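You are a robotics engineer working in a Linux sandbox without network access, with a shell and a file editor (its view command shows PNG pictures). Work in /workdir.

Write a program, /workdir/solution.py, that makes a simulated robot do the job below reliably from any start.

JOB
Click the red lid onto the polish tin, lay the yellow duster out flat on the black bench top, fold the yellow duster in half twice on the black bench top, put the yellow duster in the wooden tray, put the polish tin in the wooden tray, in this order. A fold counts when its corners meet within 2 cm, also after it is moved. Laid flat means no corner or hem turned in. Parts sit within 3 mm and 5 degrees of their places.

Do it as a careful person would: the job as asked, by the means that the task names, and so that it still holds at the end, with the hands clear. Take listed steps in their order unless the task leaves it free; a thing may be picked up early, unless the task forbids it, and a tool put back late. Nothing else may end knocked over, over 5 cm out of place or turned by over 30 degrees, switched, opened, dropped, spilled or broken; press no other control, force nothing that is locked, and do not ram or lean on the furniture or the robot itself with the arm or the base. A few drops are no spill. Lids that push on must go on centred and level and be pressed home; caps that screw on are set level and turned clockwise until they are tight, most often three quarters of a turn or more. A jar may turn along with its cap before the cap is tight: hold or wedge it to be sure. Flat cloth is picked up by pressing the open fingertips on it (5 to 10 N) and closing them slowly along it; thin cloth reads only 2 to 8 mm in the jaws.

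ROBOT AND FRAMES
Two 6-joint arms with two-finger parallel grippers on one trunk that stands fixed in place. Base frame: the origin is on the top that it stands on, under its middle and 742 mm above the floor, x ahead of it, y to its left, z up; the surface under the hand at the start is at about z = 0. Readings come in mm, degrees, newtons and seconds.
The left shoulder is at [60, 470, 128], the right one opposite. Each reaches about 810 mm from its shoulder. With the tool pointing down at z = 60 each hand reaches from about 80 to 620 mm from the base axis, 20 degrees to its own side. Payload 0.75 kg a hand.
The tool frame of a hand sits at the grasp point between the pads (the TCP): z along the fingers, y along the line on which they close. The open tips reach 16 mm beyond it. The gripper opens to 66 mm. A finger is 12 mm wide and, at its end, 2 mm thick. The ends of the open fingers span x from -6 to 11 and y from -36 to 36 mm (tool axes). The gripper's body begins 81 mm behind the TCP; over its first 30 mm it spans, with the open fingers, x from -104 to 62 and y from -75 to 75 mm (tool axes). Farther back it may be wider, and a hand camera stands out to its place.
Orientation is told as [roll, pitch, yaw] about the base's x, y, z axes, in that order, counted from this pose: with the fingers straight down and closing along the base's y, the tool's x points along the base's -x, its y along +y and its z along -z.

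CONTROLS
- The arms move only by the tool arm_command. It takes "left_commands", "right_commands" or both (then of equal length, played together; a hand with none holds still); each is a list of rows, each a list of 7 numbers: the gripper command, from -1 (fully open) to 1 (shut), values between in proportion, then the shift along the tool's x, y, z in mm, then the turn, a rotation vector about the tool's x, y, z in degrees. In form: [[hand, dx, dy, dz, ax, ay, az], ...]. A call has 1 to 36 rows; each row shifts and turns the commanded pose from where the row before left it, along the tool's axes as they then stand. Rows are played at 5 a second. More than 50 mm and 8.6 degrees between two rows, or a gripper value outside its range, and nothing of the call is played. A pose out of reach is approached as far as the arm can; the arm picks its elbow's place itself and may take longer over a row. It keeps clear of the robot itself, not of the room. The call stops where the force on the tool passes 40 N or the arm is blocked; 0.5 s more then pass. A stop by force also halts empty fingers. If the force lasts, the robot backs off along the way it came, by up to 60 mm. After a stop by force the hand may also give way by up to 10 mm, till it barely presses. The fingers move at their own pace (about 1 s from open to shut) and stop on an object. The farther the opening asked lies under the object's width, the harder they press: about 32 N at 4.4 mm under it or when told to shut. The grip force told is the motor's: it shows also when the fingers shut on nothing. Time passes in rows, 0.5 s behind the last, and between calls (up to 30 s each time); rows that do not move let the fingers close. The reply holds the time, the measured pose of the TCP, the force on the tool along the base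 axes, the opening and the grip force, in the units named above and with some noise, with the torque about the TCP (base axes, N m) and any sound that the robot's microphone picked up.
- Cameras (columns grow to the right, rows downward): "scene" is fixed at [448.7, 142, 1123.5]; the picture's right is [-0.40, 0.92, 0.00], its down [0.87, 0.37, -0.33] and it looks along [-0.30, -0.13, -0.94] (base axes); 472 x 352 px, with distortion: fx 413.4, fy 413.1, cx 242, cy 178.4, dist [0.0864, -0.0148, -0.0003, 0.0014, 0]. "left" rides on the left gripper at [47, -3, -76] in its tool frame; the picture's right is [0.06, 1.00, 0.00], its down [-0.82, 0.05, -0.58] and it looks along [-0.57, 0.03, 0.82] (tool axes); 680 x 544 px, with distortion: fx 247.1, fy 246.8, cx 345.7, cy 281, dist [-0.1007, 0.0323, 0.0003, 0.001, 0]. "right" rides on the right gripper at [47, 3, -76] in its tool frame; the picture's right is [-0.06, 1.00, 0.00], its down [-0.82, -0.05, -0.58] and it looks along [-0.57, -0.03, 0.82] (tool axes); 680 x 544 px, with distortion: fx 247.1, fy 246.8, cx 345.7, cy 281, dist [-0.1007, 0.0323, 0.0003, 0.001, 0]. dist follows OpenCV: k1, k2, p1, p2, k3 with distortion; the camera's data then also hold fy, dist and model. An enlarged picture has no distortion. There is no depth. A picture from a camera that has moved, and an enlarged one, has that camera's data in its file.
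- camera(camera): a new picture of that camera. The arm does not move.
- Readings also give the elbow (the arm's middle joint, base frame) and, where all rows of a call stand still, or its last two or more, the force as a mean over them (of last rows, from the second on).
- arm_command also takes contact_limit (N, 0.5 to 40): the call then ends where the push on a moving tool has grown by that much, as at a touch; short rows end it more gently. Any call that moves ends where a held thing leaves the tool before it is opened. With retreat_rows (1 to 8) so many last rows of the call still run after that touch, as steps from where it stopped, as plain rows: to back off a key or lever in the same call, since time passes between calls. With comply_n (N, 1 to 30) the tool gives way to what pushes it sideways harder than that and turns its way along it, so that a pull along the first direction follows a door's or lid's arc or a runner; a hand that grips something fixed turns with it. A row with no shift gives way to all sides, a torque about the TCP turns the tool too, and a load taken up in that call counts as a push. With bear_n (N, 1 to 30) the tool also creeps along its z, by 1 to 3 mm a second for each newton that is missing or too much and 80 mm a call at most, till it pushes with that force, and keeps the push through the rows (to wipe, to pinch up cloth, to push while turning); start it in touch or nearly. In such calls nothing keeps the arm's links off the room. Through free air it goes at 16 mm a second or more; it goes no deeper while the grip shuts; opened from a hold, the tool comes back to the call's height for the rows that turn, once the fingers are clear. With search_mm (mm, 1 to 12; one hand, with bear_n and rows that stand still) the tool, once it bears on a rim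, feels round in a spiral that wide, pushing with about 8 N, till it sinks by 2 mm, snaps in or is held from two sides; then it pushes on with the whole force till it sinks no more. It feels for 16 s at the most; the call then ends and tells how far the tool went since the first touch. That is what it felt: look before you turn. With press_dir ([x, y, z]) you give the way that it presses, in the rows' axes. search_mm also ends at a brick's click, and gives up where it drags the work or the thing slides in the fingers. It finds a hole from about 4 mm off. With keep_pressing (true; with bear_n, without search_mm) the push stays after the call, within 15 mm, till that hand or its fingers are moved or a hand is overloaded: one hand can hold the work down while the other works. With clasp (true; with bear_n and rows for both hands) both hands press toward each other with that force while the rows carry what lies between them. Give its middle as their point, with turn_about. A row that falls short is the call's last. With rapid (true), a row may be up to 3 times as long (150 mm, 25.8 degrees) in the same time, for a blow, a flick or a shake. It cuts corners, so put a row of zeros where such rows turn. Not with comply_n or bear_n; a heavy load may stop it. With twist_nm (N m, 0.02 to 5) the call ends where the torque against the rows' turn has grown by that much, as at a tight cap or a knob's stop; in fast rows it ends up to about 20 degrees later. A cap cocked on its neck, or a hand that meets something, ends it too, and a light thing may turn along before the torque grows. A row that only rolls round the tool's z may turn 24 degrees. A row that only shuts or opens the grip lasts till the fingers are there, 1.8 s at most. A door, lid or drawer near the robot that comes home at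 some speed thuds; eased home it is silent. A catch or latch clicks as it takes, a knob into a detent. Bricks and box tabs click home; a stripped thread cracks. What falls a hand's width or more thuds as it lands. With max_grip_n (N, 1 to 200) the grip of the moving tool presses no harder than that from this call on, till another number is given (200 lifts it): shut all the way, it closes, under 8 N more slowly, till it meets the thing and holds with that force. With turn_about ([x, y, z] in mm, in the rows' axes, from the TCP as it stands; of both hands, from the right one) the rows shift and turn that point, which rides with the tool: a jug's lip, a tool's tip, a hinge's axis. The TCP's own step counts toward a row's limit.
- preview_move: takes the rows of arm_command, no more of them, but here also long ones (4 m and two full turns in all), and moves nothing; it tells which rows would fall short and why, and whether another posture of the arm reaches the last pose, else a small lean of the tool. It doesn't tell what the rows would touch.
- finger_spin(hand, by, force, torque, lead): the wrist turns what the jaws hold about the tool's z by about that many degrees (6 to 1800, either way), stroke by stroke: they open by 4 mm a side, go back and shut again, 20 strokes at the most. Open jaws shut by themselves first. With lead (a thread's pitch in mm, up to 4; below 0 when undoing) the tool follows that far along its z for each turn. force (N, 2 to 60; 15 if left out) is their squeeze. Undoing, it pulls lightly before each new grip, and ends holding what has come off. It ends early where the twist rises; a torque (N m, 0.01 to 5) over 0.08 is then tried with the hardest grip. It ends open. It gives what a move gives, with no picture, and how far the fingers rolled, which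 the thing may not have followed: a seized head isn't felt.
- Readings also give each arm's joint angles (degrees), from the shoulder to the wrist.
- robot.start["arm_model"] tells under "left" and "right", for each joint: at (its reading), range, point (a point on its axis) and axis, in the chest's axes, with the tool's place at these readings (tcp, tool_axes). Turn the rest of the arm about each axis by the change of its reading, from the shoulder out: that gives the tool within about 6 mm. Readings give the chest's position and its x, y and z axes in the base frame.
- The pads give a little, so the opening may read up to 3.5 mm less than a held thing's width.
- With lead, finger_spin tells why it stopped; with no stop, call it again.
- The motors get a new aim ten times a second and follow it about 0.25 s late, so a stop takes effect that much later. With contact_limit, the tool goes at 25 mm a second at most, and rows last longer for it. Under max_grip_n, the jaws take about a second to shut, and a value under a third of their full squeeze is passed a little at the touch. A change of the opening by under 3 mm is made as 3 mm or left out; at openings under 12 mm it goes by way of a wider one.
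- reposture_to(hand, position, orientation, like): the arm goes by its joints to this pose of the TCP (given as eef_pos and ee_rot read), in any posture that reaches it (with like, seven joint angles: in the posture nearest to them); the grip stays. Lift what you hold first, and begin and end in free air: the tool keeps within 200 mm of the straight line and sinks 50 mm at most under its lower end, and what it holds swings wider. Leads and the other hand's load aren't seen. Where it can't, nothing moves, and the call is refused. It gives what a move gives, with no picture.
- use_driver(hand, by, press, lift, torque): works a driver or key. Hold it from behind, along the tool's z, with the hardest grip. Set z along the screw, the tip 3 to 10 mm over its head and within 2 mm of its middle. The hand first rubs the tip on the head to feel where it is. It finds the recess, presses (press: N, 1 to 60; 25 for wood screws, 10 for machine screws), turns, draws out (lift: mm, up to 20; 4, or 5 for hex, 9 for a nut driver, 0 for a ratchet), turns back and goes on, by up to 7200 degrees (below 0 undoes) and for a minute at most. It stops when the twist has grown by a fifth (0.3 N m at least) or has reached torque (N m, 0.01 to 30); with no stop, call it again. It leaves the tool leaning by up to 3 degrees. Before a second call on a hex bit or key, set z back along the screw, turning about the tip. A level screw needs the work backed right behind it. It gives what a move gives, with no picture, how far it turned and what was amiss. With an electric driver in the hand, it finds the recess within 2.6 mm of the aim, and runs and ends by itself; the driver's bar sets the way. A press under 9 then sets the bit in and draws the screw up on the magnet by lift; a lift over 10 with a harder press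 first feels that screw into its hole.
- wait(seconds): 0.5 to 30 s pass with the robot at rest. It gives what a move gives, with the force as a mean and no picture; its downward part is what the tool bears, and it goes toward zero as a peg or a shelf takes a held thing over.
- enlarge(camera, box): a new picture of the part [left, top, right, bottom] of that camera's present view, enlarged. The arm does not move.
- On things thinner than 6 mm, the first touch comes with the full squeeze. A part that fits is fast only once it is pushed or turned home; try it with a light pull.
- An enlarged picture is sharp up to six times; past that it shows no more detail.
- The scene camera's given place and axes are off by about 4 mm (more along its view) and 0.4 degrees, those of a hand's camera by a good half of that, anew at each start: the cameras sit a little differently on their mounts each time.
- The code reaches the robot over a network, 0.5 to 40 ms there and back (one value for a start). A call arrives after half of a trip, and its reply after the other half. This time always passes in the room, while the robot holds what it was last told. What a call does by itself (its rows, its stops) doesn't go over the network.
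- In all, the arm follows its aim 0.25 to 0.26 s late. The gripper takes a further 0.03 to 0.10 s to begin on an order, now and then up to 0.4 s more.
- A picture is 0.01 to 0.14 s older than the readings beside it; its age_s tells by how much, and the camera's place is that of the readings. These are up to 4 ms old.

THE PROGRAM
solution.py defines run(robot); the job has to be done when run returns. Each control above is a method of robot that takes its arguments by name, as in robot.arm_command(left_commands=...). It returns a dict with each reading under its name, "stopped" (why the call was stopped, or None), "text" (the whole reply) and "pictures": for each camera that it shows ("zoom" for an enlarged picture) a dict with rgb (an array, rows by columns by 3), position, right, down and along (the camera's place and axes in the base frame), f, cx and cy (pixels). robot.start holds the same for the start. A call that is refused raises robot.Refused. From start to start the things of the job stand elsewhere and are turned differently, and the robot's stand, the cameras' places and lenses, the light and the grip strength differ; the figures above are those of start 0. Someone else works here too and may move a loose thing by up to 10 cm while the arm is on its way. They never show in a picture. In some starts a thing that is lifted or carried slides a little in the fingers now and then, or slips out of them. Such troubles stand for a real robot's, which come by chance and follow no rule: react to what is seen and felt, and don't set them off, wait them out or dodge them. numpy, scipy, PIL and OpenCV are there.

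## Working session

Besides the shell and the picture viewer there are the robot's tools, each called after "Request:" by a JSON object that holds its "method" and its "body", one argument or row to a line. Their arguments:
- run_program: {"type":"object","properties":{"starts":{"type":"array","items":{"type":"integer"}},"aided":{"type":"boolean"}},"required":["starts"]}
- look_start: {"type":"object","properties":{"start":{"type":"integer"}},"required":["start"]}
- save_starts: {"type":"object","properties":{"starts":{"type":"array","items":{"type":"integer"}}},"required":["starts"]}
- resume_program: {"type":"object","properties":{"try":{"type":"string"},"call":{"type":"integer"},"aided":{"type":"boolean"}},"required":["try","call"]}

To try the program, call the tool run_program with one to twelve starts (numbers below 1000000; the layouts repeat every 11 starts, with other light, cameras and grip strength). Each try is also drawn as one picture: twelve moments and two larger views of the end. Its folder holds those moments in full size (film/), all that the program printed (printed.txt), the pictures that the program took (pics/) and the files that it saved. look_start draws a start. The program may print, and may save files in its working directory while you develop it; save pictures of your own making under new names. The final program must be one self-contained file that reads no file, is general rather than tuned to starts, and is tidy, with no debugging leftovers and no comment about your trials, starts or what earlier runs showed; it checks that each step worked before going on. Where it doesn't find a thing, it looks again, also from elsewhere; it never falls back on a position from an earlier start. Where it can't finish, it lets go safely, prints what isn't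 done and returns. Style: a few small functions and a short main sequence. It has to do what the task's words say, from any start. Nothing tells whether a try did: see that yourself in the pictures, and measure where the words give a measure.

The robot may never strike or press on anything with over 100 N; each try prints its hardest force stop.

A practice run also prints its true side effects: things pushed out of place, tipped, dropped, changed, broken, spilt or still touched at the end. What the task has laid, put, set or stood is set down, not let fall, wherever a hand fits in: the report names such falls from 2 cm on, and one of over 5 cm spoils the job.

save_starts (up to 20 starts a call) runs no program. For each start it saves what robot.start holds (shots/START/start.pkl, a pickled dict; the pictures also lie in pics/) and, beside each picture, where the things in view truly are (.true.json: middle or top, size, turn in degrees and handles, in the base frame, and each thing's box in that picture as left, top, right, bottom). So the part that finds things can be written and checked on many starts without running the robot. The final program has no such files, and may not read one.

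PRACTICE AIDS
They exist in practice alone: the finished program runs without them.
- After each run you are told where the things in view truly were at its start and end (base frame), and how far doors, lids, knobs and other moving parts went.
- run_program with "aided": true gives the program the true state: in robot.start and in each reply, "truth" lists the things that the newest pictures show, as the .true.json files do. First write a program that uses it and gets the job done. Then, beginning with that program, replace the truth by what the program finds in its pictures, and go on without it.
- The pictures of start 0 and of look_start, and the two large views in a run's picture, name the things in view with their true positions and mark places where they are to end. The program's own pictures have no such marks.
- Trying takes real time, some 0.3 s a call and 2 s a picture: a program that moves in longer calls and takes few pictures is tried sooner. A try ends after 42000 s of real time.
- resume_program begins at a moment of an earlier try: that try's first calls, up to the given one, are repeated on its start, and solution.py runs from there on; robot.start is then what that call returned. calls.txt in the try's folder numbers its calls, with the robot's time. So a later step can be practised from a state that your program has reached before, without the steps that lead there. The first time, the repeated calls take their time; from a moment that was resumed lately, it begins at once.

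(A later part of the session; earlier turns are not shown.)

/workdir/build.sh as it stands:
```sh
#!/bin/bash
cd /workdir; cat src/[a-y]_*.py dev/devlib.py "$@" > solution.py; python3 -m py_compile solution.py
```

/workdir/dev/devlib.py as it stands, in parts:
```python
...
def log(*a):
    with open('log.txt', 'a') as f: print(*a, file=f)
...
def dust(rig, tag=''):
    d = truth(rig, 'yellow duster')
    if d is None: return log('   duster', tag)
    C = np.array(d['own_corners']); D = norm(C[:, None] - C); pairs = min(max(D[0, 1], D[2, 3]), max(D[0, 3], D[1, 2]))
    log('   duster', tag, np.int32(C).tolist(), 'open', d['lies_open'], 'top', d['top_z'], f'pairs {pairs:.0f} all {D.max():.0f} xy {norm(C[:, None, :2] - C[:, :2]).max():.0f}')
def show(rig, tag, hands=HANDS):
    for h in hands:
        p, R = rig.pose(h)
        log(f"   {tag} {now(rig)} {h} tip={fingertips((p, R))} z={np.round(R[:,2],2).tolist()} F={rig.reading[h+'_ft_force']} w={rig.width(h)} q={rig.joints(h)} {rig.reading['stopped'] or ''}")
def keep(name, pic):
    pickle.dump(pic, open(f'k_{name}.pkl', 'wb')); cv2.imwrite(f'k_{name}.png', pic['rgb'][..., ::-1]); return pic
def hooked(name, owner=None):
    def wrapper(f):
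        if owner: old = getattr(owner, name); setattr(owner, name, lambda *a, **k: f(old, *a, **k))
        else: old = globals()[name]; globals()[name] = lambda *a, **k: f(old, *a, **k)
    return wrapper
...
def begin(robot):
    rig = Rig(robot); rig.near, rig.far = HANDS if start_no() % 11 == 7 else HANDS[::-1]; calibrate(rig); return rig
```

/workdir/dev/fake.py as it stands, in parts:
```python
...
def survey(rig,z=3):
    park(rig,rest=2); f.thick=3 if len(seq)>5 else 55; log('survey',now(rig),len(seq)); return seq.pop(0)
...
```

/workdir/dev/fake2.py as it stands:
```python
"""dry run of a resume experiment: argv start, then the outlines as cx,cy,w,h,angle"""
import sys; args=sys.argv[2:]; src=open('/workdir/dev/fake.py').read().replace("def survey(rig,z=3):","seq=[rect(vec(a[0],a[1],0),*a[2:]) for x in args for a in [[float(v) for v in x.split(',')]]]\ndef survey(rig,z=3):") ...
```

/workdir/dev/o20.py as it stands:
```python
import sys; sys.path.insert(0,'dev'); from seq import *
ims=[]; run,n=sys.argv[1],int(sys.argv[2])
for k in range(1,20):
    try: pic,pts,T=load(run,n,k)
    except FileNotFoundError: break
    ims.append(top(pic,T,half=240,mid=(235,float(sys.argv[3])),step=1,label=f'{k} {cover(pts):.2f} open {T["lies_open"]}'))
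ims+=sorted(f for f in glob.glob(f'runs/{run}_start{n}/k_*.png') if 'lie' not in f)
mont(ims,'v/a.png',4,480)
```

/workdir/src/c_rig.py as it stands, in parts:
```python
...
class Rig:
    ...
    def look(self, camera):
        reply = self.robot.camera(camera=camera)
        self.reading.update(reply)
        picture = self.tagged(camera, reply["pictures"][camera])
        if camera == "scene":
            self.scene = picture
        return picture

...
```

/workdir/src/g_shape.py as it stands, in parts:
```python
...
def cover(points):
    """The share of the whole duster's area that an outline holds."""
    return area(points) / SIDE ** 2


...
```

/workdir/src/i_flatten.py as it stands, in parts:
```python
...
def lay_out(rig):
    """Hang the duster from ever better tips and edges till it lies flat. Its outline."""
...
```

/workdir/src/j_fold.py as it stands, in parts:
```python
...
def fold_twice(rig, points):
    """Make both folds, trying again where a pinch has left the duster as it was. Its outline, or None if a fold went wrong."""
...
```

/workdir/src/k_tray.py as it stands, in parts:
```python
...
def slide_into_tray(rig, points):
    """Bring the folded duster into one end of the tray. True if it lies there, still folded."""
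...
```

```bash
cd /workdir; cat > dev/e21.py <<'E'
@hooked('follow')
def _(old, rig, paths, pace, rest=0):
    old(rig, paths, pace, rest)
    if not rest: keep(f'{N[0]:02d}end', rig.look(rig.near)); dust(rig, 'end')
@hooked('let_go')
def _(old, rig, hands, opening=50):
    if opening == 36: keep(f'{N[0]:02d}towed', rig.look(rig.far)); show(rig, 'towed', hands); dust(rig, 'towed')
    old(rig, hands, opening)
def run(robot):
    global CAP
    rig = begin(robot); CAP = rig.reading['time_s'] + 260
    try:
        packet = fold_twice(rig, lay_out(rig))
        CAP = 1e9
        log('packet', packet is not None)
        if packet is None: packet = survey(rig, 6)
        if cover(packet) < 0.36: log(slide_into_tray(rig, packet))
    except Trouble as t: log('trouble', t)
E
./build.sh dev/full.py dev/e21.py; python3 dev/fake2.py 6 233,-183,310,310,2 320,-183,190,310,2 233,-183,310,310,2  233,-183,310,310,2 233,-92,312,155,2 246,-92,157,157,-2 245,-18,157,157,162 108,222,157,157,2; cat /tmp/dry_start6/log.txt | cut -c1-200; tail -5 runs/040_start6/log.txt | cut -c1-300
```

```text
tray [ 70. 222.   0.] 2 berth [245.5 -18.    0. ]
time 159 calls 82 left 0
   tray [ 70. 222.   0.] 2 None
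survey t=3 8
> sheet +x twist -2 length 311 worth 2.47
   pinch t=16 (48, 11, 0) True left at [359.4 -54.4] closing 47 lean 16 w=3 right at [ 367.7 -302. ] closing 137 lean 16 w=3
   duster hang w=[3, 3]
   duster end
survey t=31 7
> tug t=31
survey t=47 6
> fold_once t=47 .
   pinch t=60 (44, 10, 0) True left at [224.9 -37.2] closing 2 lean 0 w=3 right at [ 235.1 -329. ] closing -178 lean 0 w=3
   duster hang w=[3, 3]
   duster end
< fold_once True
survey t=72 5
> fold_once t=72 .
   pinch t=85 (44, 10, 0) True left at [224.9 -37.2] closing 2 lean 0 w=55 right at [ 235.1 -329. ] closing -178 lean 0 w=55
   duster hang w=[55, 55]
   duster end
< fold_once True
survey t=98 4
> fold_again t=98 .
   pinch t=112 (46, 21, 28) True left at [234.1 -33.4] closing 2 lean 30 w=55 right at [ 238.1 -146.4] closing -178 lean 30 w=55
   duster hang w=[55, 55]
   duster end
< fold_again True
survey t=126 3
packet True
> slide_into_tray t=126 .
   tray [ 70. 222.   0.] 2 None
> steer t=126 right [246.1 -91.9   0. ] [245.5 -18.    0. ] -15.86508504043664
survey t=138 2
   tray [ 70. 222.   0.] 2 None
> tow t=138 . [-0.5  0.9  0. ] Tray(middle=array([ 70., 222.,   0.]), length=array([1., 0., 0.]), across=array([-0.,  1., -0.])) [108.  223.3   0. ] 27
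   pinch t=151 (66.0, 6, 0) True left at [206.8  56.1] closing 27 lean 0 w=55
   towed t=155 left tip=[ 48.5 292.3  15. ] z=[0.0, -0.0, -1.0] F=[-0.2, 0.3, 0.2] w=55 q=[-93.7 -20.  151.6   0.   48.3 -47.7] 
   duster towed
survey t=159 1
   tray [ 70. 222.   0.] 2 None
< slide_into_tray True
True
   duster end [[378, -35, 1], [126, -46, 1], [105, -315, 1], [368, -345, 1]] open 0.9 top 27.0 pairs 265 all 391 xy 391
True
   duster LIE 4 t=360 cover=0.939 sides=[274.4 286.9 309.  285.9] frame=[317.  305.6] [[377, -35, 2], [87, -28, 1], [110, -320, 1], [369, -345, 1]] open 0.94 top 19.0 pairs 290 all 424 xy 424
flat False
{}
```

Request:
{"method": "resume_program", "body": {
  "try": "011_start6",
  "call": 235,
  "aided": true
}}

```text
start 6: the program ran to its end; ended at 523 s after 178 calls; force stops 0; side effects: none; picture: runs/041_start6/film.png
truly, at the start (base frame, mm): polish tin middle [251.0, -212.0, 18.0], turned 168.0 degrees; polish tin lid middle [300.0, -333.0, 7.0], turned -88.0 degrees; yellow duster middle [-196.0, -110.0, 25.0], its own corners [[-164.0, -148.0, 1.0], [-145.0, -19.0, 2.0], [-147.0, -116.0, 59.0], [-212.0, -218.0, 7.0]], 18% lying open; black bench top top [90.0, -100.0, 0.0], turned 90.0 degrees; wooden tray top [73.0, 220.0, 6.0], turned 91.0 degrees
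truly, at the end (base frame, mm): polish tin middle [303.0, -550.0, 18.0], turned 94.0 degrees; polish tin lid middle [303.0, -550.0, 33.0], turned -140.0 degrees; yellow duster middle [104.0, 236.0, 13.0], its own corners [[176.0, 172.0, 18.0], [179.0, 173.0, 17.0], [181.0, 159.0, 17.0], [175.0, 157.0, 16.0]], 24% lying open; black bench top top [90.0, -100.0, 0.0], turned 90.0 degrees; wooden tray top [73.0, 220.0, 6.0], turned 91.0 degrees; wooden tray middle [73.0, 220.0, 14.0], turned 91.0 degrees
```

```bash
cd /workdir; cat runs/041_start6/log.txt | cut -c1-260; python3 dev/o20.py 041 6 -120; ls runs/041_start6
```

```text
   duster LIE 1 t=291 cover=0.980 sides=[313.5 294.1 310.2 309.5] frame=[317.8 315. ] [[403, 7, 1], [90, 22, 1], [82, -293, 16], [383, -308, 1]] open 0.99 top 16.0 pairs 313 all 441 xy 441
> sheet +x twist -87 length 311 worth 2.35
   pinch t=306 (48, 11, 0) True left at [119.5  -0.1] closing -28 lean 6 w=3.4 right at [367.1 -17.5] closing -138 lean 16 w=1.9
   STOP t=308 stopped in row 4 (right hand): the held thing left the tool; the commanded pose is now the measured one {'left': (array([136.6,  -6.3,  87.8]), [-0.4, 3.8, -0.8]), 'right': (array([352.2, -34.4,  92.8]), [-2.9, -3.1, -1.2])}
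   duster hang w=[3.4, 0.0] [[89, -102, 75], [44, -82, 299], [-17, -83, 49], [117, -180, 1]] open 0.16 top 326.0 pairs 229 all 322 xy 165
   duster end [[259, -110, 9], [472, -80, 6], [189, -3, 5], [271, -149, 1]] open 0.37 top 40.0 pairs 215 all 293 xy 293
   duster LIE 2 t=324 cover=0.351 sides=[183.7 263.8  75.7 225.9] frame=[187.  248.5] [[259, -110, 8], [431, -85, -59], [189, -3, 5], [271, -149, 1]] open 0.37 top 37.0 pairs 186 all 263 xy 256
> tug t=324
   duster LIE 3 t=340 cover=0.471 sides=[305.3 177.2 282.1  98.5] frame=[311.2 190.6] [[251, -101, 8], [409, 23, 1], [100, -3, 9], [267, -148, 1]] open 0.47 top 34.0 pairs 221 all 310 xy 310
> sheet +x twist -96 length 311 worth 1.73
   pinch t=362 (48, 11, 0) True left at [129.9 -29. ] closing -39 lean 0 w=2.4 right at [367.4   3.1] closing -129 lean 22 w=2.9
   duster hang w=[2.4, 2.7] [[27, -348, 57], [30, -308, 288], [33, -62, 293], [28, -41, 54]] open 0.16 top 323.0 pairs 240 all 371 xy 307
   duster end [[158, -325, 1], [417, -303, -7], [451, -52, 1], [179, -13, 1]] open 0.93 top 28.0 pairs 275 all 400 xy 400
   duster LIE 4 t=380 cover=0.776 sides=[307.4 248.  310.7 226.6] frame=[315.6 258.9] [[161, -324, 1], [412, -340, -49], [416, -37, -73], [182, -13, 1]] open 0.83 top 10.0 pairs 256 all 403 xy 400
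> tug t=380
   duster LIE 5 t=397 cover=1.013 sides=[314.3 305.7 304.9 312. ] frame=[319.8 318.3] [[77, -325, 1], [386, -346, 1], [414, -37, 7], [104, -9, 1]] open 1.0 top 11.0 pairs 311 all 443 xy 443
> tug t=397
   duster LIE 6 t=409 cover=1.013 sides=[312.3 307.7 310.1 308. ] frame=[318.9 319.4] [[79, -327, 1], [389, -356, 1], [419, -43, 5], [110, -13, 1]] open 1.0 top 10.0 pairs 311 all 443 xy 443
> fold_once t=409 .
   pinch t=430 (44, 10, 0) True left at [262.2 -35.8] closing -6 lean 0 w=2.7 right at [ 232. -332.] closing 174 lean 0 w=2.5
   duster hang w=[2.7, 2.5] [[392, -239, 26], [389, -228, 28], [77, -255, 32], [76, -259, 43]] open 0.11 top 182.0 pairs 12 all 317 xy 317
   duster end [[398, -163, 1], [397, -153, 5], [81, -165, 1], [82, -166, 2]] open 0.49 top 29.0 pairs 11 all 317 xy 317
< fold_once True
   duster LIE 7 t=445 cover=0.491 sides=[318.6 147.3 312.6 142.6] frame=[321.7 155.6] [[398, -162, 1], [397, -153, 5], [81, -164, 1], [82, -164, 2]] open 0.51 top 16.0 pairs 10 all 317 xy 317
> fold_again t=445 .
   pinch t=467 (46, 21, 28) True left at [240.3 -31.1] closing 1 lean 30 w=2.2 right at [ 242.3 -142.6] closing -179 lean 30 w=3.4
   duster hang w=[1.9, 3.4] [[539, -171, 25], [538, -175, 24], [529, -181, 22], [521, -171, 23]] open 0.09 top 179.0 pairs 13 all 18 xy 18
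   duster end [[334, -164, 10], [334, -167, 9], [330, -172, 5], [327, -170, 3]] open 0.24 top 36.0 pairs 4 all 12 xy 9
< fold_again True
   duster LIE 8 t=481 cover=0.248 sides=[148.  143.8 154.1 155.7] frame=[157.9 160.9] [[337, -163, 10], [337, -166, 9], [333, -170, 5], [330, -169, 3]] open 0.26 top 23.0 pairs 4 all 12 xy 9
packet True
> slide_into_tray t=481 .
   tray [ 74. 218.   0.] 2 [73.0, 220.0, 14.0]
> steer t=481 right [259.5 -93.8   0. ] [249.5 -22.    0. ] -20.744469027624433
   duster LIE 9 t=495 cover=0.246 sides=[144.4 154.2 152.1 145.8] frame=[160.2 158.5] [[298, -119, 10], [298, -122, 9], [293, -125, 5], [290, -122, 3]] open 0.26 top 22.0 pairs 5 all 11 xy 9
   tray [ 74. 218.   0.] 2 [73.0, 220.0, 14.0]
> tow t=495 . [-0.4  0.9  0. ] Tray(middle=array([ 74., 218.,   0.]), length=array([1., 0., 0.]), across=array([-0.,  1., -0.])) [112.  219.3   0. ] 27
   pinch t=513 (66.0, 6, 0) True left at [219.2  38.9] closing 26 lean 0 w=10.0
   towed t=518 left tip=[ 56.1 282.3  20.6] z=[0.01, -0.03, -1.0] F=[0.8, -5.3, 0.4] w=9.8 q=[-91.6 -20.7 151.1  -0.2  47.5 -46.3] 
   duster towed [[177, 172, 18], [179, 173, 17], [181, 159, 17], [175, 158, 16]] open 0.24 top 44.0 pairs 6 all 16 xy 16
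   duster LIE 10 t=523 cover=0.234 sides=[136.2 160.4 153.4 138.2] frame=[167.6 160.9] [[176, 172, 18], [179, 173, 17], [181, 159, 17], [175, 157, 16]] open 0.24 top 44.0 pairs 6 all 17 xy 16
   tray [ 74. 218.   0.] 2 [73.0, 220.0, 14.0]
< slide_into_tray True
True
calls.txt
film
film.png
k_01end.pkl
k_01end.png
k_01hang.pkl
k_01hang.png
k_01lie.pkl
k_01lie.png
k_02lie.pkl
k_02lie.png
k_03end.pkl
k_03end.png
k_03hang.pkl
k_03hang.png
k_03lie.pkl
k_03lie.png
k_04lie.pkl
k_04lie.png
k_05lie.pkl
k_05lie.png
k_06end.pkl
k_06end.png
k_06hang.pkl
k_06hang.png
k_06lie.pkl
k_06lie.png
k_07end.pkl
k_07end.png
k_07hang.pkl
k_07hang.png
k_07lie.pkl
k_07lie.png
k_08lie.pkl
k_08lie.png
k_09lie.pkl
k_09lie.png
k_09towed.pkl
k_09towed.png
k_10lie.pkl
k_10lie.png
log.txt
pics
printed.txt
solution.py
t_01lie.pkl
t_02lie.pkl
t_03lie.pkl
t_04lie.pkl
t_05lie.pkl
t_06lie.pkl
t_07lie.pkl
t_08lie.pkl
t_09lie.pkl
t_10lie.pkl
```

View /workdir/v/a.png

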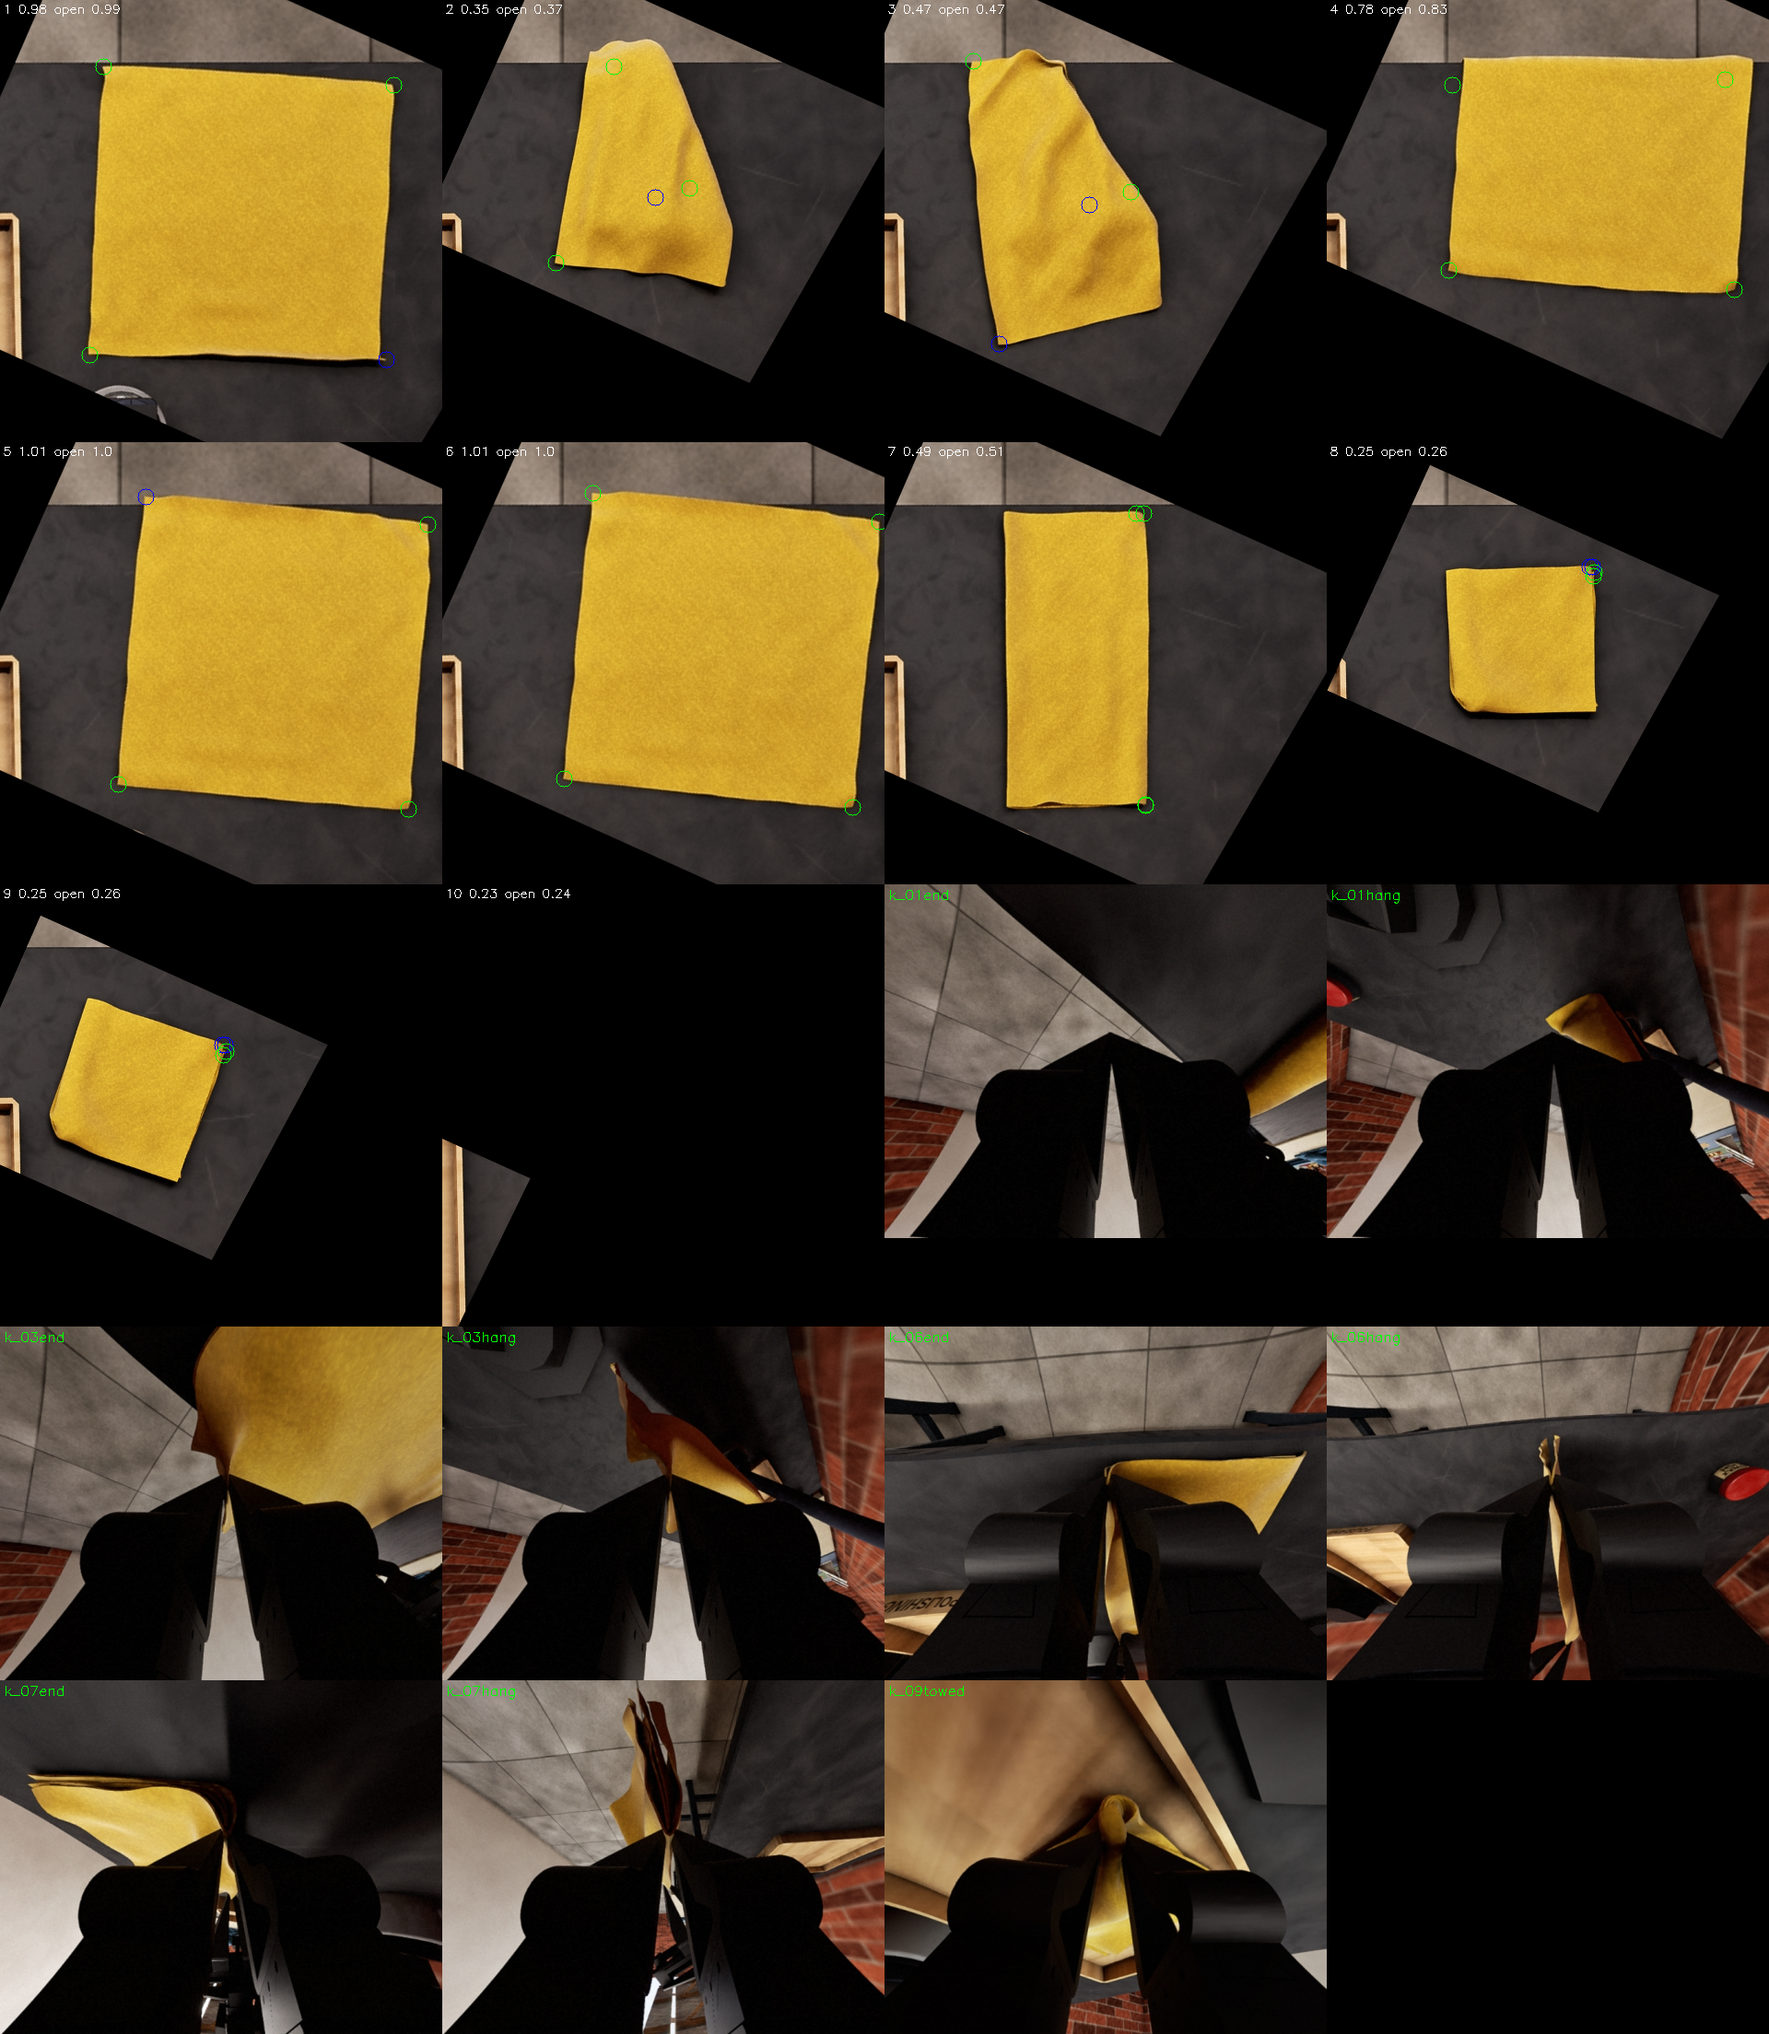

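View /workdir/runs/041_start6/film.png

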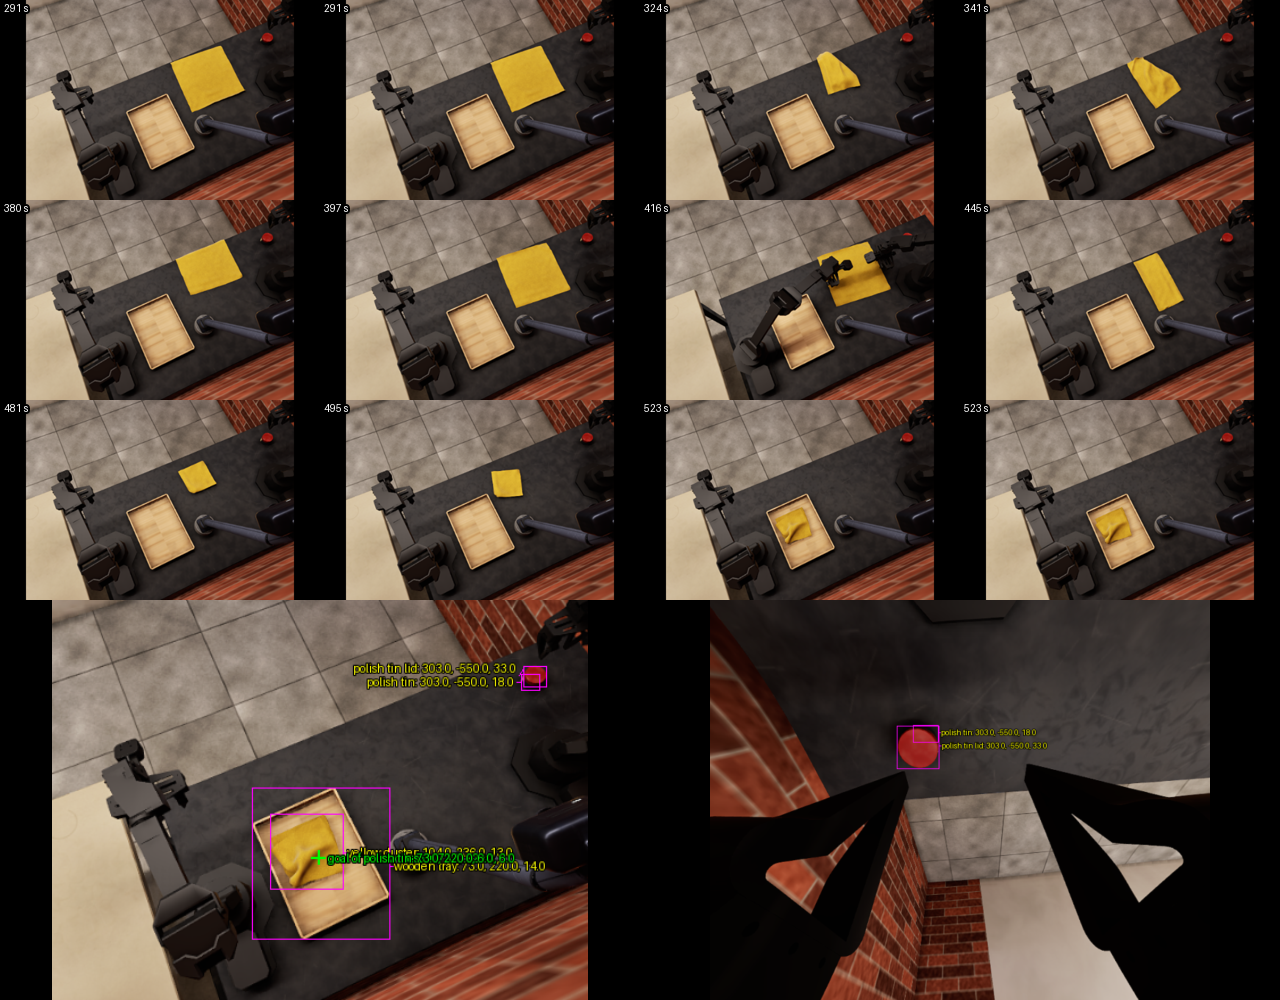

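View /workdir/runs/041_start6/k_10lie.png

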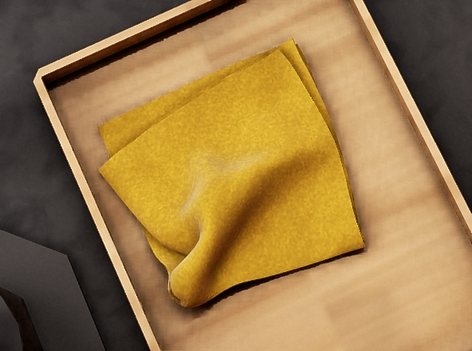

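```bash
cd /workdir; sed -n 1,200p old/src_038/k_tray.py | grep -n "def tow" -A22; grep -n "" runs/041_start6/calls.txt | tail -45 | cut -c1-200; cat runs/036_start6/log.txt runs/037_start6/log.txt | cut -c1-250
```

```text
40:def tow(rig, points, tray, slot, pinch):
41-    """Pinch the outer crease along its line, so that no layer slips, and draw the folded duster over the rim. True if it was held."""
42-    hand, out = rig.far, side_facing(points, tray.across)
43-    spot = crossing(points, corners(points).mean(0), out) - 8 * out
44-    rim, end = slot - INNER[1] * tray.across, slot + (INNER[1] - 28) * tray.across
45-    course = [(spot + 15 * out, 45, 0.5), (rim - 10 * tray.across, TOW_HEIGHT, 1), (rim + 70 * tray.across, TOW_HEIGHT, 1),
46-              (end - 45 * tray.across, FLOOR + 42, 0.7), (end, FLOOR + 9, 0)]
47-    poses = [reaching(hand, spot, bearing(-out), (bearing(-out), bearing(out)), range(0, 48, 2))]
48-    poses += [reaching(hand, at(tip, z), bearing(-tray.across), [bearing(tray.across)], range(int(share * TOW_TILT), 48, 2)) for tip, z, share in course]
49-    if not all(poses):
50-        return False
51-    hover(rig, {hand: poses[0]}, pinch.opening, 1.5)
52-    held = undisturbed(rig) and pinch_up(rig, {hand: poses[0]}, pinch)
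53-    if held and rig.move({hand: poses[1:]}, pace=16):
54-        rig.grip([hand], 0, 4, bear_n=4, keep_pressing=True)
55-        rig.grip([hand], pinch.opening, 3, bear_n=4)
56-        rig.lift([hand], 60)
57-    else:
58-        let_go(rig, [hand])
59-    return held
60-
61-
62-def slide_into_tray(rig, points):
369:369 467.2 s arm_command
370:370 471.1 s arm_command
371:371 471.1 s camera
372:372 475.5 s arm_command
373:373 475.5 s camera
374:374 477.9 s arm_command
375:375 481.2 s arm_command
376:376 481.2 s camera
377:377 481.3 s enlarge
378:378 481.3 s camera
379:379 481.3 s camera
380:380 484.7 s arm_command
381:381 486.2 s arm_command
382:382 486.2 s camera
383:383 487.4 s arm_command
384:384 490.1 s arm_command
385:385 491.2 s arm_command
386:386 492.1 s arm_command
387:387 495.2 s arm_command
388:388 495.2 s camera
389:389 495.2 s enlarge
390:390 495.3 s camera
391:391 495.3 s camera
392:392 499.1 s arm_command
393:393 500.6 s arm_command
394:394 501.4 s arm_command
395:395 502.1 s arm_command
396:396 502.8 s arm_command
397:397 502.8 s camera
398:398 503.8 s arm_command
399:399 505.3 s arm_command
400:400 506.2 s arm_command
401:401 507.1 s arm_command
402:402 508.0 s arm_command
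403:403 511.7 s arm_command
404:404 512.8 s arm_command
405:405 517.9 s arm_command
406:406 517.9 s camera
407:407 519.5 s arm_command
408:408 520.6 s arm_command
409:409 522.9 s arm_command
410:410 522.9 s camera
411:411 522.9 s enlarge
412:412 523.0 s camera
413:413 523.0 s camera
   duster LIE 1 t=325 cover=0.485 sides=[302.7 146.8 315.7 150.5] frame=[322.2 157.3] [[66, -170, 4], [71, -176, 4], [385, -154, 18], [381, -157, 9]] open 0.49 top 24.0 pairs 10 all 320
False
   duster LIE 2 t=325 cover=0.482 sides=[301.  146.7 315.  150.4] frame=[321.4 156.9] [[66, -170, 4], [71, -176, 4], [385, -154, 18], [381, -157, 9]] open 0.49 top 24.0 pairs 10 all 320
   duster LIE 1 t=325 cover=0.485 sides=[302.7 146.8 315.  150.8] frame=[322.6 157.3] [[66, -170, 4], [71, -176, 4], [385, -154, 18], [381, -157, 9]] open 0.49 top 24.0 pairs 10 all 320
   pinch t=344 (46, 21, 28) True left at [223.5 -34.7] closing 3 lean 30 w=5.5 right at [ 229.5 -148.4] closing -177 lean 30 w=3.4
   duster hang w=[5.2, 3.4] [[488, -181, 24], [488, -182, 33], [546, -179, 30], [531, -177, 27]] open 0.08 top 182.0 pairs 15 all 58
   f t=349 left tip=[517.7 -35.4 162.7] z=[0.46, -0.53, -0.71] F=[10.8, -11.1, 1.9] w=5.2 q=[-47.1  37.5  55.1  -2.4  42.7  43. ] 
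   f t=349 right tip=[ 510.4 -146.3  170.1] z=[-0.01, 0.5, -0.86] F=[-10.4, -4.9, -3.4] w=3.4 q=[ 23.9  29.8  60.3  31.4  78.3 -65.8] 
   duster hang w=[5.2, 3.4] [[335, -175, 1], [326, -178, 1], [340, -167, 19], [335, -167, 14]] open 0.24 top 32.0 pairs 9 all 25
   f t=353 left tip=[192.2 -38.5  24.8] z=[0.2, -0.51, -0.84] F=[1.0, -1.8, 2.1] w=5.2 q=[-76.9  21.6 105.3  12.2  20.4   5.6] 
   f t=353 right tip=[ 197.6 -140.5   18.8] z=[0.2, 0.5, -0.84] F=[2.1, 0.2, 3.0] w=3.4 q=[ 65.3  -2.9 142.4   9.7   8.5 -30.6] 
True
   duster LIE 2 t=359 cover=0.247 sides=[152.6 149.9 156.5 156.6] frame=[159.7 161.1] [[336, -174, 1], [327, -177, 1], [341, -166, 19], [336, -166, 14]] open 0.26 top 24.0 pairs 9 all 25
```

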